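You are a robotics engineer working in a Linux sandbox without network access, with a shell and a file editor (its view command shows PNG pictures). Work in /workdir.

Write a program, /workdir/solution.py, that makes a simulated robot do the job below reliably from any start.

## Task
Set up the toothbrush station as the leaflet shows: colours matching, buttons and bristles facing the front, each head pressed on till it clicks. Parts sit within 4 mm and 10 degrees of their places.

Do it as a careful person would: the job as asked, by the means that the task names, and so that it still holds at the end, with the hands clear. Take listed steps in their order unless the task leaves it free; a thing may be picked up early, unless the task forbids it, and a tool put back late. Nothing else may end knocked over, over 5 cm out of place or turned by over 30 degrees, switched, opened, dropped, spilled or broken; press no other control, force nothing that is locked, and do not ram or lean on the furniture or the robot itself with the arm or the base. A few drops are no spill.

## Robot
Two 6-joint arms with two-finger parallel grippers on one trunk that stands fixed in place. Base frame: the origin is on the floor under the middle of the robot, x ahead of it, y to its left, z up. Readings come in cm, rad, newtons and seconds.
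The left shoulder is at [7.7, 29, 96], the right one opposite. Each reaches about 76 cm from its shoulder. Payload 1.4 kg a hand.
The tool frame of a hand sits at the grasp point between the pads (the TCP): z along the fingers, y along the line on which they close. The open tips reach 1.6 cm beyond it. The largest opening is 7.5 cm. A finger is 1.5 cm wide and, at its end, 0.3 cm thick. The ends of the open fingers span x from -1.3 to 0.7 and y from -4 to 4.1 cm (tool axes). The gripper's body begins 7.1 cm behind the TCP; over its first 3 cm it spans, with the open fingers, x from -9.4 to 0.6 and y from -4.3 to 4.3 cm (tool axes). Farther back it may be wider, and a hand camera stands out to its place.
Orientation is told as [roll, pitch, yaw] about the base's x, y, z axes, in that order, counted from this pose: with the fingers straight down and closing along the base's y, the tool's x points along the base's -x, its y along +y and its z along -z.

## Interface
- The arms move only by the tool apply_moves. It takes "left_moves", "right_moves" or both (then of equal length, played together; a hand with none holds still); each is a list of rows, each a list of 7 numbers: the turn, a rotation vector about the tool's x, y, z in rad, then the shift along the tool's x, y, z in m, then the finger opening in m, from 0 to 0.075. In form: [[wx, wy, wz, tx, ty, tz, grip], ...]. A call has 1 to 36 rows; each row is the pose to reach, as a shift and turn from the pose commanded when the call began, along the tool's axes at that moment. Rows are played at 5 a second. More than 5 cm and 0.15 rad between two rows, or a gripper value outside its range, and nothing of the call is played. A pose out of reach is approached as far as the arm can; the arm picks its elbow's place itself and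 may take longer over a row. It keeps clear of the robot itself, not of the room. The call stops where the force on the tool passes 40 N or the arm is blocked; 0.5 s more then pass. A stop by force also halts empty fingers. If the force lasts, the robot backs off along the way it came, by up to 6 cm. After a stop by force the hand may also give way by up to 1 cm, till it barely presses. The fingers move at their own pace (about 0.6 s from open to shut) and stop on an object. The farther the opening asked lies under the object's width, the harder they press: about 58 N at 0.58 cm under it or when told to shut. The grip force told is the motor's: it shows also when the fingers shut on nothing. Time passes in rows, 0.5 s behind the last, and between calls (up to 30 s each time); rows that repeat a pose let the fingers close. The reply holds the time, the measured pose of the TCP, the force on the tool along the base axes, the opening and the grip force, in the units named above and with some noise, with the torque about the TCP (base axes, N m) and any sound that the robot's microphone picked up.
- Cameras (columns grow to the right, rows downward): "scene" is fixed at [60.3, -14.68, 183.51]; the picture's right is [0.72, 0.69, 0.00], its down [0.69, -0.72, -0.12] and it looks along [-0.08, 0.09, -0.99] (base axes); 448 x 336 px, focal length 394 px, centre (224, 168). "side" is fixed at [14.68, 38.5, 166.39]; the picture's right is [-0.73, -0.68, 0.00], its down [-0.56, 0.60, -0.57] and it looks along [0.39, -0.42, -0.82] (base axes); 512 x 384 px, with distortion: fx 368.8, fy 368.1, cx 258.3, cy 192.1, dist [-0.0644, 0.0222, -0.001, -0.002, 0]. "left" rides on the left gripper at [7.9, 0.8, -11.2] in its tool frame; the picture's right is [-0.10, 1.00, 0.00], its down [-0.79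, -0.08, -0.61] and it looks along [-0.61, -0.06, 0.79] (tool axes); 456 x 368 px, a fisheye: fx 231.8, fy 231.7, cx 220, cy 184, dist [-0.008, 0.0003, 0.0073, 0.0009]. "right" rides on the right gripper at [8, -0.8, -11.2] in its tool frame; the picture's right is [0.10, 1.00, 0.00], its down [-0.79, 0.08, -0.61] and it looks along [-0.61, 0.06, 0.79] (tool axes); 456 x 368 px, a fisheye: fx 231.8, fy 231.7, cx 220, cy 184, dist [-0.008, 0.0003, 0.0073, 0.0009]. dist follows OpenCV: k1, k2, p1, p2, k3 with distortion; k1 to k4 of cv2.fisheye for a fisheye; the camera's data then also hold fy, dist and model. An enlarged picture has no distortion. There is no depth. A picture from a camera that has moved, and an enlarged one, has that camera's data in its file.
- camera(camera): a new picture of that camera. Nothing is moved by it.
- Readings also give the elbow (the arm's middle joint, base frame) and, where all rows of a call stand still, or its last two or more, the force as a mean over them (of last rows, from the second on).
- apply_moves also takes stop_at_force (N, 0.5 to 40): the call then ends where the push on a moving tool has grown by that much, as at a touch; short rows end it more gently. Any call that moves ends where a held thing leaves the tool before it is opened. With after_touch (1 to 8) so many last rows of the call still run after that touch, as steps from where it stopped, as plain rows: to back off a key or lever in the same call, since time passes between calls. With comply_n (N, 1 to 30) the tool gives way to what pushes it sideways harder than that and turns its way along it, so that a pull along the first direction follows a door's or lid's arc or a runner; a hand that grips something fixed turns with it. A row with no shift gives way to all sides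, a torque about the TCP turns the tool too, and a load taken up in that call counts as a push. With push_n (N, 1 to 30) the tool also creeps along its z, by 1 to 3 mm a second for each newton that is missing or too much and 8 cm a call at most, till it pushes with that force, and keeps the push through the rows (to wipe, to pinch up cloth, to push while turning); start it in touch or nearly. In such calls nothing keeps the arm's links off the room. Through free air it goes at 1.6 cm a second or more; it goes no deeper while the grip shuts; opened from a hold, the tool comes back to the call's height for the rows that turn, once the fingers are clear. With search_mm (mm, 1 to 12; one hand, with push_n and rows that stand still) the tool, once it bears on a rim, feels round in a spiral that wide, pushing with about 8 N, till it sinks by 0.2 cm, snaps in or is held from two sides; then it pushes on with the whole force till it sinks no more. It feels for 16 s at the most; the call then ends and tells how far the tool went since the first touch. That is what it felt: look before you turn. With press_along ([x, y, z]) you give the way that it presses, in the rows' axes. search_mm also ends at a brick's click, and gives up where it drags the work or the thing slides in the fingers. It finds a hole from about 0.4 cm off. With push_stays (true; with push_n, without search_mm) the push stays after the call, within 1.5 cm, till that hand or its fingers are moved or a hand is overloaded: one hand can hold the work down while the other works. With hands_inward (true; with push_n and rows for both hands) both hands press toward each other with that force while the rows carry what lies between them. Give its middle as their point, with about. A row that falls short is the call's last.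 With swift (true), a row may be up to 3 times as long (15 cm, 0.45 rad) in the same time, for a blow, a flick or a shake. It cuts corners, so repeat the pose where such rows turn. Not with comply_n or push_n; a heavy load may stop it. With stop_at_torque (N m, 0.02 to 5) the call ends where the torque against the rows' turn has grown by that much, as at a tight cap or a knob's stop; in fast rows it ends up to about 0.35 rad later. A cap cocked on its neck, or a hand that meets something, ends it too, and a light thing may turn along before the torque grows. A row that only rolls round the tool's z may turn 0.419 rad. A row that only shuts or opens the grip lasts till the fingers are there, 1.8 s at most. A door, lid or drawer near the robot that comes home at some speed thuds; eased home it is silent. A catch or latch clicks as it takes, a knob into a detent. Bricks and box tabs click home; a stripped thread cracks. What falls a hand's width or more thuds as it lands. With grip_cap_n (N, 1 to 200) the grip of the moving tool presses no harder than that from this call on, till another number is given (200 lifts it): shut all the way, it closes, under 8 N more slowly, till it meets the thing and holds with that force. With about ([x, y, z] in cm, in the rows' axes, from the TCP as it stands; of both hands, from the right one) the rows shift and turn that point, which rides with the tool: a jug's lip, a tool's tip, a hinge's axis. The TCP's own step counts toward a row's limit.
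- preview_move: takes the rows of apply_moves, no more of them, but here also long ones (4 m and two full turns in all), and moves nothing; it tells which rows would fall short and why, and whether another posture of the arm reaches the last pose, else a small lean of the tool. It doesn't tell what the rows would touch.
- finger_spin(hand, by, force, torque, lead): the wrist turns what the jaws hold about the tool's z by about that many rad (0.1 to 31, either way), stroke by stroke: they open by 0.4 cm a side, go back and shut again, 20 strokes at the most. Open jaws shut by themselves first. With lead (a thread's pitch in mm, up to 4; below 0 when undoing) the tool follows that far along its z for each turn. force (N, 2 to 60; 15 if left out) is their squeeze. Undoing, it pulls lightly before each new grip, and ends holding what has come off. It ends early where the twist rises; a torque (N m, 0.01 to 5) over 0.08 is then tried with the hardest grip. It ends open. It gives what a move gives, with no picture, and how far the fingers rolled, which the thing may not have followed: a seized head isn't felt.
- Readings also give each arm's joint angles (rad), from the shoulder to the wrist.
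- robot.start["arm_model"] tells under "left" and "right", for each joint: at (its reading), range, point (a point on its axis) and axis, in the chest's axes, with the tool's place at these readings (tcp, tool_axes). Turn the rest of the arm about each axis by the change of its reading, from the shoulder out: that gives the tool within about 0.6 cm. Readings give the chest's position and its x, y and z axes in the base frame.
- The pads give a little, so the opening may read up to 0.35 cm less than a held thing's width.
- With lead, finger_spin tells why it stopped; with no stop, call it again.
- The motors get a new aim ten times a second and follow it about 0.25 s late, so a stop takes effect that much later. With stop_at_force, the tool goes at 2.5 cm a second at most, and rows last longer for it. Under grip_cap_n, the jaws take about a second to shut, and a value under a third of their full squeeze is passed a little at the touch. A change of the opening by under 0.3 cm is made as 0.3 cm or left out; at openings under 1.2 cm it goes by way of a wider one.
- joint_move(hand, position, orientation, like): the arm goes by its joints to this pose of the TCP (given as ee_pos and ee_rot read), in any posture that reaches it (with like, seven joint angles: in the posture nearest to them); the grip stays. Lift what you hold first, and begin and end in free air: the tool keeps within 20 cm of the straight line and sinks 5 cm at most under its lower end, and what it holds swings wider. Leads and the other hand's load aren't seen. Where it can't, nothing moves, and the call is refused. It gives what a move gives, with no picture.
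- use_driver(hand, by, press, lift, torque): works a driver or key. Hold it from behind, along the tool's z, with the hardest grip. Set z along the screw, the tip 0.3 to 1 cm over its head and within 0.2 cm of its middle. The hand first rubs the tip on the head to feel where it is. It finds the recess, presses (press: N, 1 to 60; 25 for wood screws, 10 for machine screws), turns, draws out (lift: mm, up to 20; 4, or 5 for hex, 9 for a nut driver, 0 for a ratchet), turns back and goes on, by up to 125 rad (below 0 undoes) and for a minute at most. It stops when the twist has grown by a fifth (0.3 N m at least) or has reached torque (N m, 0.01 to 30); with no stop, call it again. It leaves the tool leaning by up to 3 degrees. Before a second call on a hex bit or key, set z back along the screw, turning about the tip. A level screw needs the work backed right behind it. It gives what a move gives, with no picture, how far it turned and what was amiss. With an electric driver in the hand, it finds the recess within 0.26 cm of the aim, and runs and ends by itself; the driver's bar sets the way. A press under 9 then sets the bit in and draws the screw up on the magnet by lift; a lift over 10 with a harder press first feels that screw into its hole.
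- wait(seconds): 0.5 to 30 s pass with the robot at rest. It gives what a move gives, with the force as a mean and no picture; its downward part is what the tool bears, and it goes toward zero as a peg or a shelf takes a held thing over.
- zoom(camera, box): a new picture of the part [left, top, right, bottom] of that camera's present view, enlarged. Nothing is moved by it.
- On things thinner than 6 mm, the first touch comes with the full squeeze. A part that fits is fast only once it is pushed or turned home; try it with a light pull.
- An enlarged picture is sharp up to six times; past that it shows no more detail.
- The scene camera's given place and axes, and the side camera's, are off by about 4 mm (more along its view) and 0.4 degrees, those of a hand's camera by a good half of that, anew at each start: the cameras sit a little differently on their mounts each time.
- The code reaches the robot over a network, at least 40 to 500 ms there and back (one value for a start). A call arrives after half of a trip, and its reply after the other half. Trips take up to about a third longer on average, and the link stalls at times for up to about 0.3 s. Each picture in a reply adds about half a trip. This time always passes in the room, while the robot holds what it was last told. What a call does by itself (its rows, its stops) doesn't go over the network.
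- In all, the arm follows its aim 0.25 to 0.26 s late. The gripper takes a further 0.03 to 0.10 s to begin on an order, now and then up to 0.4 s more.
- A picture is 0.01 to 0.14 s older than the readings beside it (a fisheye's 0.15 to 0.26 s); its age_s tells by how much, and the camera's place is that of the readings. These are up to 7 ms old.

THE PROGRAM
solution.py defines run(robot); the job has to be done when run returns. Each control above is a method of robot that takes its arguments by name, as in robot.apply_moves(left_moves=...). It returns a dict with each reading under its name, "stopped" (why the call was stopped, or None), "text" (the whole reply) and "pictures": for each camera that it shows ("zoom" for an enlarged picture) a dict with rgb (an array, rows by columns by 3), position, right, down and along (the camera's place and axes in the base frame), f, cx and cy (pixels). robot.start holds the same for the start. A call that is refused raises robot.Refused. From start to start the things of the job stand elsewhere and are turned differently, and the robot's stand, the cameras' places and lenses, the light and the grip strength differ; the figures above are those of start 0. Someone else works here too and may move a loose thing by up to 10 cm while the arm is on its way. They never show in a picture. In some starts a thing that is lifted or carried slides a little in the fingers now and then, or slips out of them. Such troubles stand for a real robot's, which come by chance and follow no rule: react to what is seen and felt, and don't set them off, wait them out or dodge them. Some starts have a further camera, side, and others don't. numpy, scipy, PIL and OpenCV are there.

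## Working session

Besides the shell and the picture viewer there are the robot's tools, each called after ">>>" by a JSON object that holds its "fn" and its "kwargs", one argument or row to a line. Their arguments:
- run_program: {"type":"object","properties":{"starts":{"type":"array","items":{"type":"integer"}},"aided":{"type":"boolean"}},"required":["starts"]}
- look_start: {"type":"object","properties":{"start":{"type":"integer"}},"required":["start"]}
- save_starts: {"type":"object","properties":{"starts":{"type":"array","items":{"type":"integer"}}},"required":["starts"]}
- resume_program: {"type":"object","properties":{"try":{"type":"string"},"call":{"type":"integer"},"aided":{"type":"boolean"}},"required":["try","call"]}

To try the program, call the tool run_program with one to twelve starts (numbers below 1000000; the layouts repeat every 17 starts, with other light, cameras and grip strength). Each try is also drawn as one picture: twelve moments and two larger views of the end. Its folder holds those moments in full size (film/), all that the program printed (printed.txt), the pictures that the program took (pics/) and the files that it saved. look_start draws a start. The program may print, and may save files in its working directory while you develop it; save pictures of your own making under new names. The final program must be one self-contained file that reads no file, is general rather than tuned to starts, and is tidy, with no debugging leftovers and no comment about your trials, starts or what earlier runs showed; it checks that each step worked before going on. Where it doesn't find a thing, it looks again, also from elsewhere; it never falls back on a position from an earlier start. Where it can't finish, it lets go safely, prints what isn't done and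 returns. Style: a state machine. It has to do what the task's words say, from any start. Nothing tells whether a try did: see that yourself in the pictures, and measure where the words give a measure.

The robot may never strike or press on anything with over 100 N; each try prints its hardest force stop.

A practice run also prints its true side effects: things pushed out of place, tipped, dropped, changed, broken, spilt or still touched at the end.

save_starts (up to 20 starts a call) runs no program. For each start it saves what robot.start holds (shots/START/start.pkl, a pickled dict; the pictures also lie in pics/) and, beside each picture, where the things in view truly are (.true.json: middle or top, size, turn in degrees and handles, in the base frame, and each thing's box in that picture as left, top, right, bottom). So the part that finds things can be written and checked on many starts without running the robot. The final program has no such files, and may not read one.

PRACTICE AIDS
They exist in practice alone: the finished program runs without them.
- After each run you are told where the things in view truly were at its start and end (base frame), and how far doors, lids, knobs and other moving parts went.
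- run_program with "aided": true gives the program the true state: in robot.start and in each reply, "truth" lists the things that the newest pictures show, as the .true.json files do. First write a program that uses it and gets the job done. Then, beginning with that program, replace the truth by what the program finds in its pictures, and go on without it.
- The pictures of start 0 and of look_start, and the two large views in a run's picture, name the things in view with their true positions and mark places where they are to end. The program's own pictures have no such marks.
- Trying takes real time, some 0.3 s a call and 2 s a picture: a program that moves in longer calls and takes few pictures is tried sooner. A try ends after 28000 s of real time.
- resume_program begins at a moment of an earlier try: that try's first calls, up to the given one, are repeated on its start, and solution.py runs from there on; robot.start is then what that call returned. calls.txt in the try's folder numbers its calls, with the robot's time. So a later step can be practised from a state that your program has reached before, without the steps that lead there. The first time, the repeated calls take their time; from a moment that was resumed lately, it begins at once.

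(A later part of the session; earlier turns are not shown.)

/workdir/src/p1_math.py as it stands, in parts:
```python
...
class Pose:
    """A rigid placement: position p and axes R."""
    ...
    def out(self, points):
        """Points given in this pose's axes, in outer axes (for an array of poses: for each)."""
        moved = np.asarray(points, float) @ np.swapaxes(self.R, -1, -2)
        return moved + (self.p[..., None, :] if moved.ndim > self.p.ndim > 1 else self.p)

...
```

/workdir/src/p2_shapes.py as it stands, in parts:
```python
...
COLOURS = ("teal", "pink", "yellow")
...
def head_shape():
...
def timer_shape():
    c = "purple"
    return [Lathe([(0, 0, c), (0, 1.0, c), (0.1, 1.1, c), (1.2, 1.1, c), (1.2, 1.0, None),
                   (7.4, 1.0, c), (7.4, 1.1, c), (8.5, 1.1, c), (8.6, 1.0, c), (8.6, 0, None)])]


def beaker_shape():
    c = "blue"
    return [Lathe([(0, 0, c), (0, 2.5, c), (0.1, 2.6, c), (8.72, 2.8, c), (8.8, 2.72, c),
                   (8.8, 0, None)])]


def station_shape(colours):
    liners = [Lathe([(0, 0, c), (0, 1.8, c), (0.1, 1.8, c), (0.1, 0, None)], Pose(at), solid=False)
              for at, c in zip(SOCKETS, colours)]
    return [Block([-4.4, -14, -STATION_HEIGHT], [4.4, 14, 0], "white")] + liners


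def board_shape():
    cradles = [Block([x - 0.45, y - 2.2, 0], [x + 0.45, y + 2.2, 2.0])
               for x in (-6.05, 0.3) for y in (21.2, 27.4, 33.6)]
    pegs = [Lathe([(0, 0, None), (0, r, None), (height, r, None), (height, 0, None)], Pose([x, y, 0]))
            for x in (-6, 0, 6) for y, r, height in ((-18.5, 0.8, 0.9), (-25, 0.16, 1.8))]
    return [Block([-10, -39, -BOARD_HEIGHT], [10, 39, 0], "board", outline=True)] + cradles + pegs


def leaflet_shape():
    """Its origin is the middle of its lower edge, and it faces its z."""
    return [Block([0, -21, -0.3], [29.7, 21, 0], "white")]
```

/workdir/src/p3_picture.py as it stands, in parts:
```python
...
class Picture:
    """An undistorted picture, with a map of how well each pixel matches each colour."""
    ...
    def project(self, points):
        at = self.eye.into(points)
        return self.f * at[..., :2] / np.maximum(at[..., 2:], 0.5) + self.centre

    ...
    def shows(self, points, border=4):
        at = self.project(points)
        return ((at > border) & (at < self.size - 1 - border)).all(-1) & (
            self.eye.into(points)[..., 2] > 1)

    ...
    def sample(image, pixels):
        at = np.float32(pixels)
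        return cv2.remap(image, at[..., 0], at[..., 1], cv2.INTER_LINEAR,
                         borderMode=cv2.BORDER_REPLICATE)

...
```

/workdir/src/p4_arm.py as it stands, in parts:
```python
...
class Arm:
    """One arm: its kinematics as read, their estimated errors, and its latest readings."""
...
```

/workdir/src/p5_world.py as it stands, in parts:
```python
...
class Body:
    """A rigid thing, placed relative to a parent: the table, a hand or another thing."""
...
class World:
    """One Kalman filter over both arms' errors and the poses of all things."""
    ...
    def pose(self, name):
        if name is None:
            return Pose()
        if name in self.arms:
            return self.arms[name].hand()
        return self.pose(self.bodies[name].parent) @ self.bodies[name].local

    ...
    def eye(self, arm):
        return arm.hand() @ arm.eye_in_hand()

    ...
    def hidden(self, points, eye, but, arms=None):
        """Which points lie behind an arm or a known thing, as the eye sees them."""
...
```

```bash
cd /workdir && cat dev.py xlib.py x3.py lib.py offline.py build.py mont.py; cat runs/011_start0/log.txt
```

```text
import pickle,time,traceback
np.set_printoptions(precision=2,suppress=True,linewidth=250)
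LOG=open('log.txt','w'); STATE={'call':0,'pic':0,'truth':None,'t0':time.time(),'data':None}
def say(*a): print(*a,file=LOG,flush=True)
class Tap:
    def __init__(s,r): s.r=r; s.start=r.start; s.Refused=r.Refused
    def __getattr__(s,k):
        def f(**kw):
            r=getattr(s.r,k)(**kw); STATE['call']+=1
            if 'truth' in r and r.get('pictures'): STATE['truth']=r['truth']
            if k=='zoom': STATE['data']=r['pictures']['zoom']
            if k in('apply_moves','wait'):
                h='left' if 'left_moves' in kw else 'right'; rows=kw.get(h+'_moves',[[0]*7])
                extra={a:b for a,b in r.items() if not a.startswith(('left_','right_','chest')) and a not in('t','text','pictures','stopped','truth')}
                say('  #%d t%.0f %s n%d d%.2f g%.2f'%(STATE['call'],r['t'],h[0],len(rows),100*norm(np.array(rows[-1][3:6])),100*rows[-1][6]),{a:b for a,b in kw.items() if 'moves' not in a} or '',np.array(r[h+'_ee_pos']),'F',np.array(r[h+'_force']),'op',r[h+'_opening'],r[h+'_grasp_force'],('STOP '+r['stopped']) if r['stopped'] else '',extra or '')
            return r
        return f
def snapshot(W):
    return dict(arms={h:(a.q.copy(),a.errors.copy(),a.opening) for h,a in W.arms.items()},cov=W.cov.astype(np.float32),slots=dict(W.slots),bodies=[(b.name,b.kind,b.colour,b.parent,b.local.p.copy(),b.local.R.copy()) for b in W.bodies.values()])
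_wm=World.measure
def _measure(self,picture,arm,name,*a,**k):
    e=self.eye(arm); m=_wm(self,picture,arm,name,*a,**k); e2=picture.eye; picture.eye=e
    if len(m.edges): m.px=picture.project(m.edges.place)
    picture.eye=e2; return m
World.measure=_measure
_look=Rig.look
def _l(self,arm,points):
    p=_look(self,arm,points); STATE['pic']+=1; p.number=STATE['pic']
    d={k:v for k,v in STATE['data'].items() if k!='rgb'}
    pickle.dump((arm.side,STATE['call'],d,snapshot(self.world),STATE['truth']),open('s%03d.pkl'%p.number,'wb')); cv2.imwrite('s%03d.png'%p.number,STATE['data']['rgb'][:,:,::-1])
    return p
Rig.look=_l
_rm=Rig.measure
def _m(self,arm,p,names,*a,**k):
    W=self.world; before=arm.hand(); mid={n:W.middle(n)-W.pose('station').p for n in names if n in W.bodies and 'station' in W.bodies}
    M=_rm(self,arm,p,names,*a,**k); d=before.to(arm.hand())
    say('v%03d #%d'%(p.number,STATE['call']),arm.side[0],'f%d'%p.f,'hand %.2f %.2f'%(norm(d[:3]),np.degrees(norm(d[3:]))),' '.join('%s%s:%.2f/%.0f/%d'%('*'*(n in names),n.replace(' ','_'),m.quality,m.surprise,len(m.edges)) for n,m in M.items() if len(m.edges) or n in names),' '.join('%s d%s'%(n[:9],10*(W.middle(n)-W.pose('station').p-c)) for n,c in mid.items() if n in W.bodies and n not in('station','board')))
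    im=cv2.resize(np.uint8(np.clip(p.rgb[:,:,::-1]*255,0,255)),None,fx=1.5,fy=1.5,interpolation=cv2.INTER_CUBIC)
    for m in M.values():
        for u,g in zip(getattr(m,'px',()),m.good):
            cv2.circle(im,tuple(np.round(((u+.5)*1.5-.5)*16).astype(int)),16,((0,255,0) if m.ok else (255,255,0)) if g else (0,0,255),-1,cv2.LINE_AA,4)
    cv2.imwrite('v%03d.jpg'%p.number,im); return M
Rig.measure=_m
_run=run
def run(robot):
    pickle.dump(dict(robot.start),open('start.pkl','wb'))
    try: _run(Tap(robot))
    except Exception: say(traceback.format_exc()); raise
    finally: say('real',time.time()-STATE['t0'],'cpu',time.process_time())

LAY={0:(53,-1),4:(53,-1),15:(53,-1),7:(53,-1),1:(48,9),2:(48,9),3:(43,14),5:(43,9),6:(43,9),13:(43,9),8:(58,-1),9:(48,-1),16:(48,-1),10:(48,4),14:(48,4),12:(48,4),11:(53,14)}
def truth_init(rig):
    W=rig.world; tr=rig.robot.start['truth']
    st=[t for t in tr if 'station' in t['name']]
    xc,yc=st[0]['centre'][0]+1,st[0]['centre'][1]
    W.put(Body('table','table',[]),None,Pose([0,0,74.0]),spread([0,0,0.3],0.03))
    def put(n,k,S,T,sp,c=None): W.put(Body(n,k,S,c),'table',T.shifted([0,0,-74]),sp)
    put('station','station',station_shape(COLOURS),Pose([xc-1,yc,78.2]),spread([.3,.3,.02],[.05,.05,.5]))
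    put('board','board',board_shape(),Pose([xc,yc,75.2]),spread([.3,.3,.01],[.02,.02,.5]))
    for c,dy in (('pink',21.2),('teal',27.4),('yellow',33.6)): put(c+' handle','handle',handle_shape(c),Pose([xc-8.15,yc+dy,77.0],swing(EZ,EX)),spread([.3,.3,.05],[3,.5,1]),c)
    for c,dx in (('teal',-6),('yellow',0),('pink',6)): put(c+' ring','ring',ring_shape(c),Pose([xc+dx,yc-18.5,76.1]),spread([.3,.3,.05],[1,1,1]),c)
    for i,(a,dx) in enumerate(((4,-6),(-8,0),(10,6))): put('head %d'%i,'head',head_shape(),Pose([xc+dx,yc-25,75.2],yawed(a)),spread([.3,.3,.03],[1,1,5]))
    return xc,yc
    
def truth_loose(rig,xc):
    W=rig.world
    for t in rig.robot.start['truth']:
        for k,S in(('timer',timer_shape()),('beaker',beaker_shape())):
            if k in t['name']:
                sg=1 if t['centre'][0]>xc else -1; R=turn(sg*np.radians(t['tilt'])*EY)
                W.put(Body(k,k,S),'table',Pose(t['centre']-R[:,2]*LENGTH[k]/2-74*EZ,R),spread([.3,.3,.05],[1,1,1] if t['tilt']<5 else 6))
SIGHT=unit([-0.25,0,0.97])
def viewing(arm,target,R,dist): return Pose(target-R@(arm.mount.p+dist*SIGHT),R)
def ball(c,r): return c+r*np.vstack([np.eye(3),-np.eye(3)])
def calibrate(rig,arm,n=5):
    W=rig.world; C=W.pose('station').p; rng=np.random.default_rng(1); k=0
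    while k<n:
        R=aim(rng.uniform(-5,55),rng.uniform(-70,70))@yawed(rng.uniform(-25,25))
        H=viewing(arm,C+[0,arm.sign*rng.uniform(-4,16),0],R,rng.uniform(24,38)); q=arm.joints_for(H)
        if arm.leeway(q)<.1 or H.p[0]<29 or H.p[2]<90 or H.out(arm.mount.p)[2]<91: continue
        rig.travel(arm,q); k+=1
        rig.measure(arm,rig.look(arm,ball(C+[0,arm.sign*8,0],24)),['station','board'],k>2)
def run(robot):
    w=Worker(robot); W=w.world; P=w.planner; L,R=w.arms['left'],w.arms['right']
    xc,yc=truth_init(w); truth_loose(w,xc)
    w.park(R); calibrate(w,L,5); w.park(L); calibrate(w,R,5); w.park(R)
    B=W.pose('board'); x,y=combinations(np.arange(-19,10,2.),np.arange(-38,39,2.)); spots=B.out(np.c_[x,y,np.where(x<-10,-1.2,0)])
    def true(kind):
        say('TRUTH',[(t['name'][-6:],t['centre'],t['yaw'],t['tilt']) for t in STATE['truth'] if kind in t['name'] and 'centre' in t])
    def job(name,base,local,entry):
        b=W.bodies[name]; goal=lambda: W.pose(base)@local
        tc={'handle':np.where(YAWS==0,0,6+abs(YAWS)*.05),'head':np.where(YAWS==0,0,np.inf)}.get(b.kind,0*YAWS)
        for leg in range(3):
            a,G,stage=P.transfer(b,goal(),tc,spots,entry+1)
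            say('=====',name,a.side,'s%.1f p%.0f y%.0f'%(G.out([0,0,HOLDS[b.kind][2]])[2],np.degrees(np.arctan2(-G.R[2,0],-G.R[2,2])),heading(G.R[:,1])-90),stage and (stage.p,stage.axis))
            o=P.other(a); w.park(o); w.take(a,b,G); say('in hand',(G@b.local).p,np.degrees(turn_of((G@b.local).R)))
            if stage is not None:
                H=lambda h: stage.shifted(h*EZ)@b.local.inverse()
                w.travel(a,a.joints_for(H(LIFT))); w.see(a,[name],4); w.glide(a,H(.5)); w.glide(a,H(-.1),.3,stop_at_force=5,free=False); w.release(a,b); w.see(a,[name],2); true(b.kind); w.stay(a,10); w.see(a,[name],2); true(b.kind)
                continue
            c=P.stance_cost(a,b,goal()@Pose(R=yawed(YAWS))@b.local.inverse(),HOLDS[b.kind][3]+RELEASE,entry+1)+tc; Y=Pose(R=yawed(YAWS[c.argmin()])); say('yaw',YAWS[c.argmin()],c.min())
            H=lambda h: (goal()@Y).shifted(h*EZ)@b.local.inverse()
            w.travel(a,a.joints_for(H(entry+1)))
            pt=goal().p+(entry+.5)*EZ; ok=w.watch(a,pt,2,[name,base]); say('watch',ok,W.eye(o).p-pt)
            def both(h):
                for arm in (a,o) if ok else (a,):
                    w.measure(arm,w.look(arm,np.vstack([ball(pt,4),W.pose(name).out(b.skin)])),[name,base])
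                say('miss',10*(W.pose(name).p-goal().p),'doubt %.2f'%(10*W.doubt(name,base,pt)),'tilt',W.pose(name).axis)
            both(1); w.glide(a,H(entry+.35),.4); w.settle(a,H(entry+.35),.05,2); both(0); true(b.kind); w.settle(a,H(entry+.3),.05,3)
            say('miss',10*(W.pose(name).p-goal().p))
            r=w.glide(a,H(-.1 if b.kind!='head' else -.0),.3,stop_at_force=8,free=False); both(0); true(b.kind)
            if b.kind=='head':
                r=w.stay(a,25,push_n=25,press_along=(a.hand().R.T@-EZ).tolist()); say(r['text']); w.anchor(a); both(0); true(b.kind)
            w.release(a,b); both(0); true(b.kind); w.glide(a,a.hand().shifted(3*EZ)); return
    St=lambda s: Pose(s-2.5*EZ)
    job('yellow handle','station',St(SOCKETS[2]),2.6)
    job('yellow ring','yellow handle',Pose(SHOULDER*EZ),2.8)
    job('head 1','yellow handle',Pose(COLLAR_TOP*EZ),2.0)
    job('timer','station',St(WELLS['timer']),2.6)
    job('beaker','station',St(WELLS['beaker']),2.6)
import glob,pickle
for f in sorted(glob.glob('/workdir/src/p*.py')): exec(compile(open(f).read(),f,'exec'),globals())
np.set_printoptions(precision=2,suppress=True,linewidth=200)
from mont import mont
def overlay(pic,matches,k=1.5):
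    im=cv2.resize(np.uint8(np.clip(pic.rgb[:,:,::-1]*255,0,255)),None,fx=k,fy=k,interpolation=cv2.INTER_CUBIC)
    for m in matches:
        if len(m.edges)==0: continue
        for u,g in zip(m.px if hasattr(m,'px') else pic.project(m.edges.place),m.good):
            cv2.circle(im,tuple(np.round(((u+.5)*k-.5)*16).astype(int)),14,((0,255,0) if m.ok else (255,255,0)) if g else (0,0,255),-1,cv2.LINE_AA,4)
    return im
from lib import *
import json,time
LAY={0:(53,-1),4:(53,-1),15:(53,-1),7:(53,-1),1:(48,9),2:(48,9),3:(43,14),5:(43,9),6:(43,9),13:(43,9),8:(58,-1),9:(48,-1),16:(48,-1),10:(48,4),14:(48,4),12:(48,4),11:(53,14)}
def truths(n):
    T={}
    for f in glob.glob(f'shots/{n}/pics/*.true.json'):
        for t in json.load(open(f))['things']:
            if 'centre' in t: T[t['name']+str(t['centre'])]=t
    return list(T.values())
def world_of(n):
    s=pickle.load(open(f'shots/{n}/start.pkl','rb')); arms={h:Arm(s,h) for h in('left','right')}; W=World(arms); xc,yc=LAY[n]
    W.put(Body('table','table',[]),None,Pose([0,0,74.0]),spread([0,0,0.3],0.03))
    def put(n,k,S,T,c=None): W.put(Body(n,k,S,c),'table',T.shifted([0,0,-74]),spread(.1,.1))
    put('station','station',station_shape(COLOURS),Pose([xc-1,yc,78.2])); put('board','board',board_shape(),Pose([xc,yc,75.2]))
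    for c,dy in (('pink',21.2),('teal',27.4),('yellow',33.6)): put(c+' handle','handle',handle_shape(c),Pose([xc-8.15,yc+dy,77.0],swing(EZ,EX)),c)
    for c,dx in (('teal',-6),('yellow',0),('pink',6)): put(c+' ring','ring',ring_shape(c),Pose([xc+dx,yc-18.5,76.1]),c)
    for i,(a,dx) in enumerate(((4,-6),(-8,0),(10,6))): put('head %d'%i,'head',head_shape(),Pose([xc+dx,yc-25,75.2],yawed(a)))
    for t in truths(n):
        for k,S in(('timer',timer_shape()),('beaker',beaker_shape())):
            if k in t['name']:
                sg=1 if t['centre'][0]>xc else -1; R=turn(sg*np.radians(t['tilt'])*EY)
                put(k,k,S,Pose(t['centre']-R[:,2]*LENGTH[k]/2,R))
        if 'leaflet' in t['name']:
            R=yawed(t['yaw']+90)@turn(-np.radians(63)*EY); put('leaflet','leaflet',leaflet_shape(),Pose(np.r_[t['centre'][:2],74]+yawed(t['yaw']+90)@[-9.6,0,0],R))
    return W
import sys,glob
files=sorted(glob.glob('/workdir/src/p*.py'))+sys.argv[1:]
open('/workdir/solution.py','w').write(''.join(open(f).read().rstrip('\n')+'\n\n' for f in files).rstrip('\n')+'\n')
import sys,cv2,numpy as np,os
def mont(files,out,cols=3,scale=1.0,label=True):
    ims=[cv2.imread(f) if isinstance(f,str) else f for f in files]
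    h=max(i.shape[0] for i in ims);w=max(i.shape[1] for i in ims)
    T=[]
    for f,i in zip(files,ims):
        t=np.zeros((h,w,3),np.uint8);t[:i.shape[0],:i.shape[1]]=i
        t=cv2.resize(t,None,fx=scale,fy=scale,interpolation=cv2.INTER_CUBIC if scale>1 else cv2.INTER_AREA)
        if label and isinstance(f,str): cv2.putText(t,os.path.basename(f)[:-4],(3,14),0,0.5,(0,0,255),1)
        T.append(t)
    while len(T)%cols:T.append(T[0]*0)
    cv2.imwrite(out,np.vstack([np.hstack(T[r:r+cols]) for r in range(0,len(T),cols)]))
if __name__=='__main__':
    mont(sys.argv[4:],sys.argv[1],int(sys.argv[2]),float(sys.argv[3]))
  #1 t2 r n8 d6.16 g7.50  [ 27.96 -42.08 105.06] F [ 1.5 -0.1  1.7] op 7.49 0.0  {"right joints allow a turn about the tool's z of": [2.269, -2.094]}
  #2 t5 l n9 d13.68 g7.50  [42.77  9.02 91.68] F [ 0.9 -0.6  0.9] op 7.49 0.0  {"left joints allow a turn about the tool's z of": [2.967, -1.222]}
v001 #3 l f187 hand 0.86 4.70 *station:0.97/2/88 *board:0.90/2/40 
  #4 t8 l n12 d9.17 g7.50  [48.6   1.82 93.97] F [-3.3  2.2 -1. ] op 7.49 0.0  {"left joints allow a turn about the tool's z of": [1.92, -2.269]}
v002 #5 l f150 hand 0.42 0.44 *station:0.82/2/83 *board:0.97/2/37 
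  #6 t12 l n10 d23.49 g7.50  [37.08 22.24 97.63] F [ 1.3 -0.1  1.5] op 7.49 0.0  {"left joints allow a turn about the tool's z of": [1.745, -2.443]}
v003 #7 l f229 hand 0.17 0.33 *station:0.92/2/83 *board:0.91/2/54 pink_handle:0.79/3/68 teal_handle:0.94/2/71 yellow_handle:0.87/1/53 teal_ring:1.00/2/12 head_0:0.87/1/23 head_1:0.60/2/35 head_2:0.92/1/24 timer:0.53/3/15 beaker:0.96/2/28 
  #8 t15 l n11 d27.45 g7.50  [35.4  -5.47 97.71] F [-1.3  2.5  0.3] op 7.49 0.1  {"left joints allow a turn about the tool's z of": [3.491, -0.698]}
v004 #9 l f245 hand 0.27 0.25 *station:0.95/2/88 *board:0.90/2/41 pink_handle:0.67/2/69 teal_handle:0.57/1/69 yellow_handle:0.66/1/70 pink_ring:0.83/1/12 
  #10 t20 l n15 d24.66 g7.50  [46.22 17.15 97.21] F [ 1.1 -0.1 -0.3] op 7.49 0.0  {"left joints allow a turn about the tool's z of": [1.396, -2.793]}
v005 #11 l f211 hand 0.06 0.23 *station:0.73/1/77 *board:0.98/2/44 pink_handle:1.00/1/82 teal_handle:1.00/1/72 pink_ring:1.00/1/12 head_2:0.92/2/25 timer:0.61/1/18 
  #12 t24 l n15 d32.04 g7.50  [ 27.81  41.87 105.08] F [0.7 0.8 0.1] op 7.49 0.0  {"left joints allow a turn about the tool's z of": [2.094, -2.269]}
  #13 t29 r n19 d31.52 g7.50  [ 48.17 -21.11  93.26] F [-1.5  0.  -0.3] op 7.49 0.2  {"right joints allow a turn about the tool's z of": [3.316, -0.698]}
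v006 #14 r f232 hand 0.27 1.28 *station:0.94/1/83 *board:0.98/3/45 
  #15 t31 r n8 d12.23 g7.50  [49.52 -9.06 90.58] F [-1.7 -0.7 -0.6] op 7.49 0.1  {"right joints allow a turn about the tool's z of": [2.443, -1.571]}
v007 #16 r f150 hand 0.05 0.58 *station:0.88/2/72 *board:1.00/2/41 
  #17 t34 r n9 d8.09 g7.50  [ 42.23 -12.42  91.34] F [ 2.1 -0.7  0.5] op 7.49 0.1  {"right joints allow a turn about the tool's z of": [1.745, -2.443]}
v008 #18 r f132 hand 0.27 0.48 *station:0.94/2/83 *board:0.89/2/45 pink_handle:0.67/1/45 teal_handle:0.78/1/36 yellow_handle:0.58/1/36 teal_ring:0.92/3/12 yellow_ring:0.50/1/12 pink_ring:0.75/2/12 head_0:0.97/3/35 head_1:0.91/4/35 head_2:0.86/1/35 timer:0.79/1/14 beaker:0.84/4/25 
  #19 t38 r n9 d8.98 g7.50  [37.65 -6.79 96.92] F [-1.2 -2.7 -0.6] op 7.49 0.0  {"right joints allow a turn about the tool's z of": [0.698, -3.491]}
v009 #20 r f235 hand 0.12 0.30 *station:0.98/2/95 *board:0.81/2/36 pink_handle:0.77/0/13 teal_ring:0.83/3/12 yellow_ring:0.75/0/12 pink_ring:0.83/0/12 head_0:0.78/1/36 head_1:0.89/1/35 head_2:0.58/1/36 timer:0.88/1/16 beaker:0.89/1/18 
  #21 t41 r n10 d6.85 g7.50  [35.37 -0.84 97.52] F [0.3 2.1 0.2] op 7.49 0.1  {"right joints allow a turn about the tool's z of": [1.571, -2.618]}
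v010 #22 r f245 hand 0.05 0.25 *station:0.96/2/90 *board:0.94/2/34 pink_handle:0.92/1/24 teal_ring:0.92/3/12 yellow_ring:0.83/0/12 head_0:0.80/1/35 head_1:0.83/1/35 head_2:0.84/1/37 timer:1.00/0/15 
  #23 t46 r n16 d42.54 g7.50  [ 27.89 -41.94 105.05] F [0.8 0.  0.5] op 7.49 0.0  {"right joints allow a turn about the tool's z of": [2.269, -2.094]}
===== yellow handle left s5.4 p95 y0 (array([34.98, 33.2 , 75.1 ]), array([ 0.11, -0.99,  0.  ]))
  #24 t54 l n12 d33.49 g4.60  [50.05 32.63 82.34] F [-1.9  0.9  0.7] op 4.6 0.0  {"left joints allow a turn about the tool's z of": [2.094, -2.094]}
v011 #25 l f406 hand 0.27 0.34 board:1.00/2/23 *yellow_handle:0.89/3/195 pink_handle:0.90/2/80 teal_handle:0.95/2/114 yellow ha d[-0.34 -0.48  0.31]
  #26 t56 l n4 d1.05 g4.60  [50.14 32.86 81.37] F [-0.2 -0.6  0.3] op 4.6 0.0  {"left joints allow a turn about the tool's z of": [2.094, -2.094]}
  #27 t58 l n6 d3.54 g4.60 {'stop_at_force': 12} [50.44 32.6  77.86] F [0.1 0.1 0.4] op 4.6 0.1  {"left joints allow a turn about the tool's z of": [2.094, -2.094]}
v012 #28 l f415 hand 0.14 0.12 board:0.92/1/13 *yellow_handle:0.68/3/235 pink_handle:0.72/2/32 teal_handle:0.60/2/93 yellow ha d[-0.04 -0.1   0.18]
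  #29 t60 l n2 d0.65 g4.60  [50.12 32.56 77.82] F [-2.7 -0.2 -0.6] op 4.6 0.2  {"left joints allow a turn about the tool's z of": [2.094, -2.094]}
  #30 t61 l n2 d0.87 g4.60  [50.34 32.48 77.83] F [ 0.9 -0.1 -0.3] op 4.6 0.0  {"left joints allow a turn about the tool's z of": [2.094, -2.094]}
  #31 t62 l n2 d0.00 g0.00 {'grip_cap_n': 35} [50.41 32.57 77.83] F [ 2.8 -0.5 -0.4] op 2.51 33.5  {"left joints allow a turn about the tool's z of": [2.094, -2.094]}
  #32 t65 l n7 d3.27 g0.00  [50.07 32.62 80.84] F [ 0.  -0.1 -1.9] op 2.51 33.8  {"left joints allow a turn about the tool's z of": [2.094, -2.094]}
v013 #33 l f451 hand 0.14 0.11 board:1.00/2/13 *yellow_handle:0.67/2/219 pink_handle:0.82/1/49 teal_handle:0.89/2/151 yellow ha d[ 0.01 -1.41  0.26]
in hand [-0.09 -0.   -0.07] [ 0.   -0.21 -1.97]
  #34 t70 l n18 d15.28 g0.00  [35.76 27.56 79.3 ] F [-0.4  1.4 -0.7] op 2.51 34.3  {"left joints allow a turn about the tool's z of": [0.698, -3.491]}
v014 #35 l f265 hand 0.15 0.15 station:0.97/1/32 board:0.77/2/13 *yellow_handle:0.73/1/128 pink_handle:0.70/2/37 teal_handle:0.95/1/19 yellow ha d[-0.04  2.29 -0.06]
  #36 t72 l n5 d2.75 g0.00  [35.49 27.56 76.43] F [-0.7 -0.6 -0.2] op 2.51 33.9  {"left joints allow a turn about the tool's z of": [0.698, -3.491]}
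  #37 t74 l n4 d0.58 g0.00 {'stop_at_force': 5} [35.54 27.55 76.07] F [-0.4  0.   3. ] op 2.51 34.6 STOP stopped in row 4 (left hand): the force on the tool changed by as much as was asked; the commanded pose now lies on the row's line, as far along as the tool got {"left joints allow a turn about the tool's z of": [0.698, -3.491], 'stopped in row 4 (left hand)': "the force on the tool changed by as much as was asked; the commanded pose now lies on the row's line, as far along as the tool got"}
  #38 t75 l n2 d0.00 g3.80 {'grip_cap_n': 200} [35.55 27.56 76.08] F [-0.4  0.3  0.7] op 3.84 0.1  {"left joints allow a turn about the tool's z of": [0.698, -3.491]}
  #39 t77 l n7 d4.65 g3.80  [35.15 27.92 80.52] F [-0.3  0.3 -0.9] op 3.84 0.0  {"left joints allow a turn about the tool's z of": [0.698, -3.491]}
v015 #40 l f412 hand 0.04 0.07 *yellow_handle:0.87/5/207 pink_handle:0.78/1/18 yellow ha d[-3.03 -1.09  1.18]
TRUTH [('handle', [53.0, 26.4, 77.0], -90.0, 90), ('handle', [53.0, 20.2, 77.0], -90.0, 90), ('handle', [35.8, 24.9, 75.3], -174.0, 90)]
  #41 t81 l n10 d0.00 g3.80  [35.16 27.93 80.55] F [ 1.   0.1 -1.1] op 3.84 0.0  {"left joints allow a turn about the tool's z of": [0.698, -3.491]}
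v016 #42 l f423 hand 0.01 0.01 *yellow_handle:0.88/1/211 pink_handle:0.76/0/17 yellow ha d[ 0.05 -0.08  0.01]
TRUTH [('handle', [53.0, 26.4, 77.0], -90.0, 90), ('handle', [53.0, 20.2, 77.0], -90.0, 90), ('handle', [35.8, 24.9, 75.3], -174.0, 90)]
===== yellow handle left s7.0 p55 y-10 None
  #43 t85 l n9 d4.93 g4.60  [35.47 22.9  79.74] F [-1.5  1.1  1.5] op 4.64 0.0  {"left joints allow a turn about the tool's z of": [1.222, -2.967]}
v017 #44 l f348 hand 0.15 0.14 *yellow_handle:0.96/2/191 pink_handle:1.00/1/16 teal_handle:0.93/1/14 yellow ha d[ 0.42 -0.5  -0.27]
  #45 t87 l n4 d1.15 g4.60  [35.37 23.49 78.94] F [-2.   0.3  0.9] op 4.64 0.2  {"left joints allow a turn about the tool's z of": [1.222, -2.967]}
  #46 t89 l n6 d3.50 g4.60 {'stop_at_force': 12} [35.19 25.46 76.15] F [ 0.2  0.3 -0.1] op 4.64 0.0  {"left joints allow a turn about the tool's z of": [1.222, -2.967]}
v018 #47 l f313 hand 0.07 0.03 *yellow_handle:0.84/2/188 yellow ha d[-0.09  0.07  0.04]
  #48 t90 l n2 d0.17 g4.60  [35.19 25.55 76.15] F [-0.8  1.   0.2] op 4.64 0.0  {"left joints allow a turn about the tool's z of": [1.222, -2.967]}
  #49 t92 l n2 d0.08 g4.60  [35.07 25.6  76.04] F [ 1.2 -0.6 -1.5] op 4.64 0.0  {"left joints allow a turn about the tool's z of": [1.222, -2.967]}
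  #50 t94 l n2 d0.00 g0.00 {'grip_cap_n': 35} [35.12 25.55 76.  ] F [ 0.  -0.3 -0.2] op 2.51 35.0  {"left joints allow a turn about the tool's z of": [1.222, -2.967]}
  #51 t96 l n7 d3.38 g0.00  [35.02 25.59 79.  ] F [ 1.   0.  -2.6] op 2.51 35.0  {"left joints allow a turn about the tool's z of": [1.222, -2.967]}
v019 #52 l f332 hand 0.10 0.16 *yellow_handle:0.80/3/146 pink_handle:1.00/2/15 teal_handle:1.00/1/14 yellow ha d[-0.3  -0.25 -0.11]
in hand [-0.11  0.02  0.05] [-0.02 -0.04 -0.11]
yaw 0 1.7416639600048047e-06
  #53 t102 l n24 d33.31 g0.00  [47.92 -1.06 92.01] F [ 0.9 -0.7 -1.1] op 2.51 34.5  {"left joints allow a turn about the tool's z of": [2.443, -1.571]}
  #54 t104 l n4 d5.92 g0.00  [51.34 -1.56 87.71] F [-2.1  1.9 -0.6] op 2.51 34.7  {"left joints allow a turn about the tool's z of": [2.443, -1.571]}
  #55 t108 r n19 d38.52 g7.50  [ 48.48 -14.12  88.63] F [0.9 0.6 1.1] op 7.49 0.1  {"right joints allow a turn about the tool's z of": [2.967, -1.222]}
watch True [ -7.9  -26.46   9.53]
v020 #56 l f285 hand 0.14 0.16 *station:0.89/1/142 board:0.93/1/29 *yellow_handle:0.23/1/127 yellow ha d[-0.28 -1.36 -0.23]
v021 #57 r f566 hand 0.31 0.29 *station:0.89/2/172 board:1.00/2/70 *yellow_handle:0.56/5/109 pink_handle:0.67/1/30 teal_handle:0.65/0/23 yellow ha d[-0.75  0.37 -0.43]
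miss [-0.57 -2.98 37.91] doubt 0.46 tilt [-0.01  0.02  1.  ]
  #58 t112 l n5 d0.74 g0.00  [51.6  -1.53 87.09] F [-0.7  0.3 -1.3] op 2.51 34.7  {"left joints allow a turn about the tool's z of": [2.443, -1.571]}
  #59 t113 l n2 d0.36 g0.00  [51.57 -1.49 87.12] F [ 0.2 -0.8 -1.2] op 2.51 34.8  {"left joints allow a turn about the tool's z of": [2.443, -1.571]}
  #60 t114 l n2 d0.29 g0.00  [51.56 -1.5  87.06] F [ 0.3  0.  -1.1] op 2.51 34.9  {"left joints allow a turn about the tool's z of": [2.443, -1.571]}
v022 #61 l f292 hand 0.02 0.04 *station:0.92/1/143 *yellow_handle:0.20/0/128 yellow ha d[-0.09 -0.21 -0.01]
v023 #62 r f590 hand 0.04 0.04 *station:0.94/2/168 board:1.00/2/73 *yellow_handle:0.51/3/115 pink_handle:0.63/1/35 teal_handle:0.62/0/24 yellow ha d[-0.06  0.17 -0.34]
miss [ 0.28 -0.91 30.56] doubt 0.37 tilt [-0.  0.  1.]
TRUTH [('handle', [53.0, 26.4, 77.0], -90.0, 90), ('handle', [53.0, 20.2, 77.0], -90.0, 90), ('handle', [52.6, -1.0, 86.7], -89.0, 0)]
  #63 t116 l n2 d0.15 g0.00  [51.61 -1.47 87.05] F [ 0.3 -1.1 -0.5] op 2.51 35.1  {"left joints allow a turn about the tool's z of": [2.443, -1.571]}
  #64 t117 l n2 d0.43 g0.00  [51.44 -1.47 86.96] F [ 1.8 -2.  -1.1] op 2.51 34.7  {"left joints allow a turn about the tool's z of": [2.443, -1.571]}
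  #65 t118 l n2 d0.89 g0.00  [51.49 -1.35 86.83] F [-2.   0.8 -0.5] op 2.51 34.2  {"left joints allow a turn about the tool's z of": [2.443, -1.571]}
miss [-0.44  1.15 27.65]
  #66 t121 l n12 d2.59 g0.00 {'stop_at_force': 8} [51.61 -1.47 84.68] F [-3.1  0.7  3. ] op 2.51 34.5 STOP stopped in row 12 (left hand): the force on the tool changed by as much as was asked; the commanded pose now lies on the row's line, as far along as the tool got {"left joints allow a turn about the tool's z of": [2.443, -1.571], 'stopped in row 12 (left hand)': "the force on the tool changed by as much as was asked; the commanded pose now lies on the row's line, as far along as the tool got"}
v024 #67 l f341 hand 0.07 0.07 *station:0.79/1/160 *yellow_handle:0.17/0/127 yellow ha d[-0.23 -0.68  0.12]
v025 #68 r f675 hand 0.01 0.01 *station:0.92/3/186 board:1.00/1/62 *yellow_handle:0.57/3/100 pink_handle:0.63/0/38 teal_handle:0.58/0/26 yellow ha d[ 0.11  0.07 -0.4 ]
miss [ 1.32 -0.24  7.27] doubt 0.32 tilt [-0. -0.  1.]
TRUTH [('handle', [53.0, 26.4, 77.0], -90.0, 90), ('handle', [53.0, 20.2, 77.0], -90.0, 90), ('handle', [52.7, -1.0, 84.3], -89.0, 0)]
  #69 t124 l n2 d0.00 g3.80 {'grip_cap_n': 200} [51.51 -1.56 84.67] F [1.1 1.  0.2] op 3.8 0.1  {"left joints allow a turn about the tool's z of": [2.443, -1.571]}
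  #70 t126 l n7 d4.69 g3.80  [47.73 -1.01 87.19] F [ 0.9 -1.8 -1.6] op 3.8 0.0  {"left joints allow a turn about the tool's z of": [2.443, -1.571]}
v026 #71 l f445 hand 0.12 0.18 *station:0.90/2/156 *yellow_handle:0.77/1/213 yellow ha d[ 0.47  0.29 -0.97]
v027 #72 r f680 hand 0.03 0.07 *station:0.92/3/190 board:1.00/1/61 *yellow_handle:0.65/3/128 pink_handle:0.63/0/38 teal_handle:0.62/0/29 yellow ha d[-0.08 -0.09  0.65]
miss [-0.46 -0.97  5.6 ] doubt 0.44 tilt [ 0.01 -0.    1.  ]
TRUTH [('handle', [53.0, 26.4, 77.0], -90.0, 90), ('handle', [53.0, 20.2, 77.0], -90.0, 90), ('handle', [52.7, -1.0, 84.3], -89.0, 0)]
  #73 t129 l n6 d3.07 g3.80  [47.58 -0.8  89.93] F [-0.3  0.1 -1. ] op 3.8 0.0  {"left joints allow a turn about the tool's z of": [2.443, -1.571]}
===== yellow ring right s0.5 p55 y-10 None
  #74 t134 l n19 d49.31 g3.80  [ 28.06  42.17 105.09] F [ 0.4 -0.2 -1.3] op 3.8 0.0  {"left joints allow a turn about the tool's z of": [2.094, -2.269]}
  #75 t138 r n17 d9.86 g4.10  [ 48.71 -18.76  79.75] F [-0.3  0.3  1.4] op 4.1 0.1  {"right joints allow a turn about the tool's z of": [1.571, -2.443]}
v028 #76 r f1005 hand 0.16 0.17 board:0.25/1/20 *yellow_ring:0.48/3/62 teal_ring:0.66/4/64 pink_ring:0.67/2/39 head_2:0.94/2/18 yellow ri d[-0.08  0.28  0.02]
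Traceback (most recent call last):
  File "solution.py", line 1560, in run
    try: _run(Tap(robot))
         ~~~~^^^^^^^^^^^^
  File "solution.py", line 1508, in run
    job('yellow ring','yellow handle',Pose(SHOULDER*EZ),2.8)
    ~~~^^^^^^^^^^^^^^^^^^^^^^^^^^^^^^^^^^^^^^^^^^^^^^^^^^^^^
  File "solution.py", line 1487, in job
    o=P.other(a); w.park(o); w.take(a,b,G); say('in hand',(G@b.local).p,np.degrees(turn_of((G@b.local).R)))
                             ~~~~~~^^^^^^^
  File "solution.py", line 1399, in take
    raise Setback("the %s is not where it was" % name)
<run_path>.Setback: the yellow ring is not where it was

real 104.25765323638916 cpu 18.086967256
```

```bash
cd /workdir && R=runs/011_start0; python3 mont.py tmp/m.png 3 0.8 $R/v020.jpg $R/v021.jpg $R/v024.jpg $R/v026.jpg $R/v027.jpg $R/v028.jpg
```

```text
(no output)
```

View /workdir/tmp/m.png

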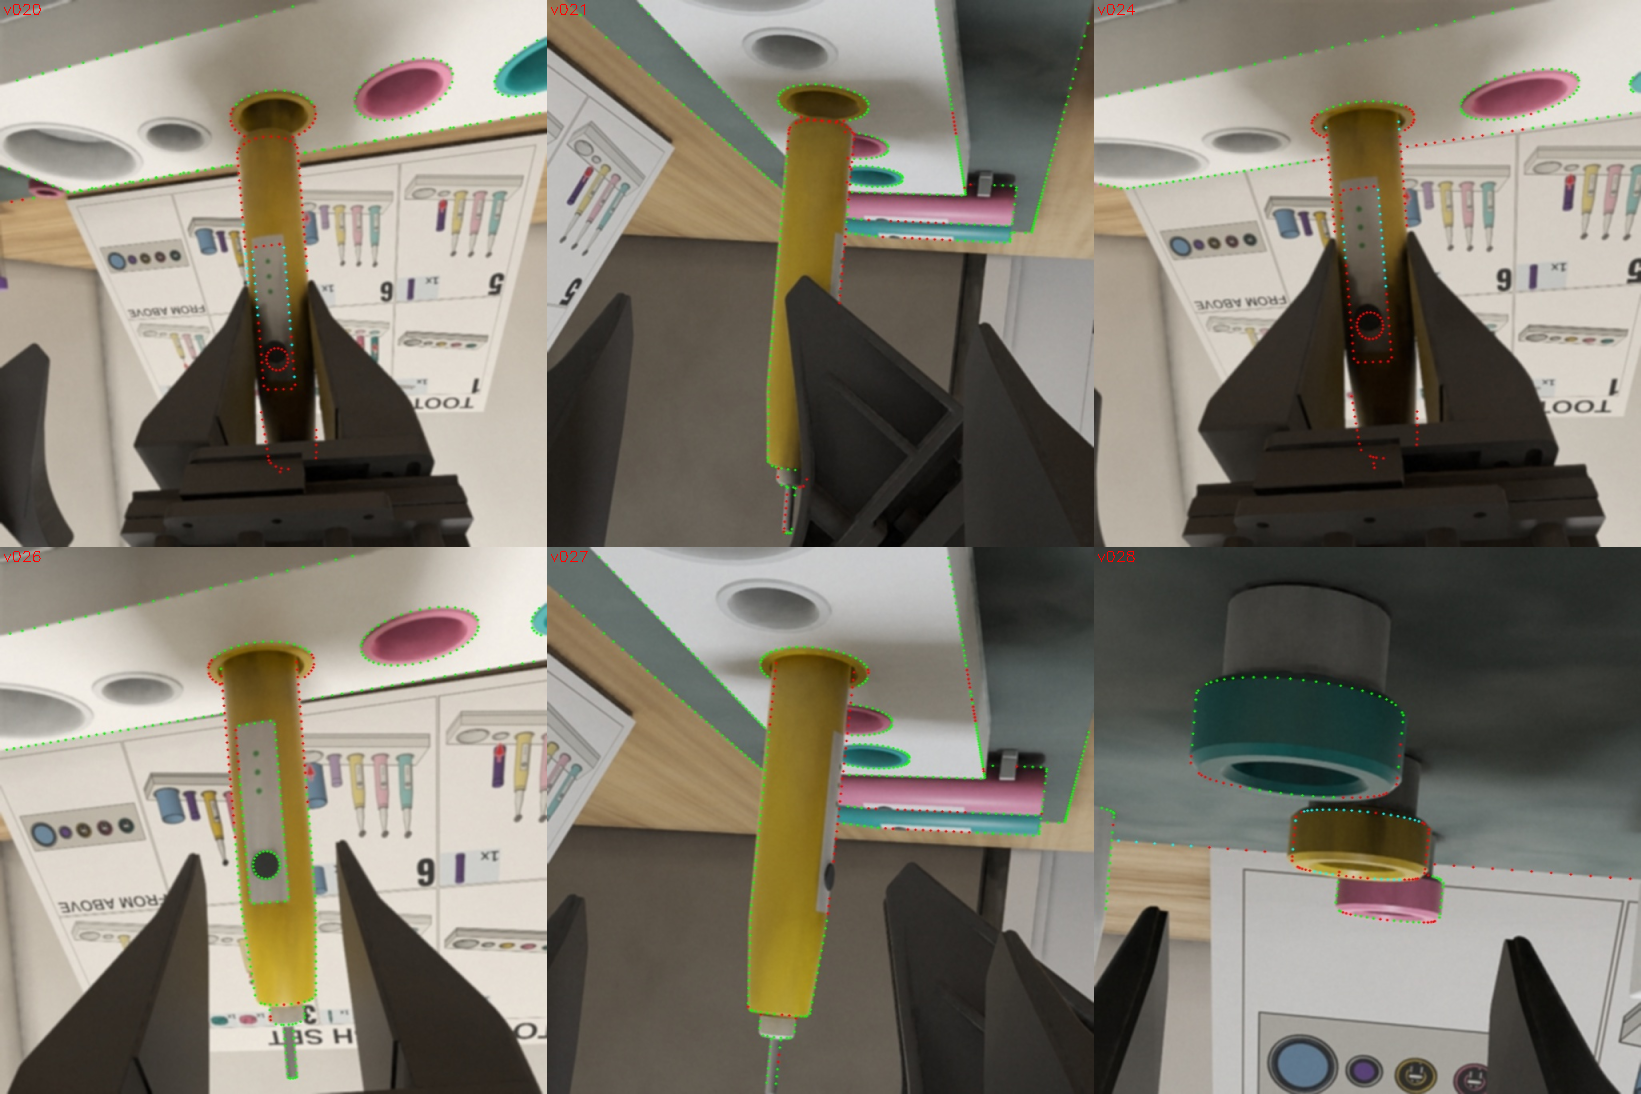

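```bash
cd /workdir && cat > replay.py <<'EOF'
from lib import *
SHAPES={'station':lambda c:station_shape(COLOURS),'board':lambda c:board_shape(),'handle':handle_shape,'ring':ring_shape,'head':lambda c:head_shape(),'timer':lambda c:timer_shape(),'beaker':lambda c:beaker_shape(),'table':lambda c:[],'leaflet':lambda c:leaflet_shape()}
_starts={}
def load(run,n):
    d=glob.glob('/workdir/runs/%03d_*'%run)[0]
    if d not in _starts: _starts[d]=pickle.load(open(d+'/start.pkl','rb'))
    side,call,data,snap,truth=pickle.load(open(d+'/s%03d.pkl'%n,'rb'))
    data['rgb']=cv2.imread(d+'/s%03d.png'%n)[:,:,::-1].copy()
    arms={h:Arm(_starts[d],h) for h in('left','right')}; W=World(arms)
    for h,(q,e,o) in snap['arms'].items(): arms[h].q,arms[h].errors,arms[h].opening=q,e,o; arms[h].grip=o
    c=snap['cov'].astype(float); W.cov=(c+c.T)/2; W.slots=snap['slots']
    for name,kind,colour,parent,p,R in snap['bodies']:
        b=Body(name,kind,SHAPES[kind](colour),colour); b.parent,b.local=parent,Pose(p,R); W.bodies[name]=b
    return W,arms[side],data,truth
EOF
cat > c1.py <<'EOF'
from replay import *
import collections
import sys
run=int(sys.argv[1]); S=collections.defaultdict(list)
for n in range(3,29):
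    W,arm,data,_=load(run,n); p=Picture(data); p.eye=W.eye(arm)
    st=W.pose('station').out(np.array([[x,y,0] for x in(-3.5,3.8) for y in np.arange(-12,13,2)]))
    st=st[p.shows(st)]; st=st[~W.hidden(st,p.eye.p,['station'])]
    if len(st)>3:
        c=p.sample(p.rgb,p.project(st)[None])[0]; c=c[np.argsort(c.sum(1))[len(c)//2:]].mean(0); print(n,arm.side,c*255,c/c.mean()*100)
EOF
python3 c1.py 11
```

```text
3 left [228.91 224.62 217.57] [102.33 100.41  97.26]
4 left [222.36 218.25 211.51] [102.29 100.4   97.3 ]
5 left [244.53 239.93 232.69] [102.29 100.37  97.34]
6 right [208.98 209.72 211.17] [ 99.53  99.89 100.58]
7 right [210.48 211.38 212.98] [ 99.46  99.89 100.65]
8 right [209.48 209.85 210.72] [ 99.74  99.92 100.33]
9 right [204.09 205.86 206.63] [ 99.3  100.16 100.53]
10 right [197.82 199.26 200.31] [ 99.34 100.07 100.59]
14 left [235.47 231.07 224.16] [102.28 100.36  97.36]
20 left [235.49 230.78 223.29] [102.45 100.4   97.15]
21 right [196.75 197.02 197.32] [ 99.86 100.   100.14]
22 left [225.09 220.95 213.77] [102.34 100.46  97.19]
23 right [194.74 195.06 195.25] [ 99.86 100.02 100.12]
24 left [225.47 220.78 213.45] [102.53 100.4   97.07]
25 right [195.75 195.89 196.57] [ 99.84  99.91 100.26]
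26 left [240.62 235.51 227.45] [102.6  100.42  96.98]
27 right [198.99 199.77 200.85] [ 99.56  99.95 100.49]
```

```bash
cd /workdir && python3 mont.py tmp/m.png 6 0.6 $(for i in 0 1 2 3 4 5 6 7 8 9 10 11; do echo shots/$i/pics/*_left.png shots/$i/pics/*_right.png; done); ls shots/0/pics
```

```text
000_left.json
000_left.png
000_left.true.json
000_right.json
000_right.png
000_right.true.json
000_scene.json
000_scene.png
000_scene.true.json
000_side.json
000_side.png
000_side.true.json
```

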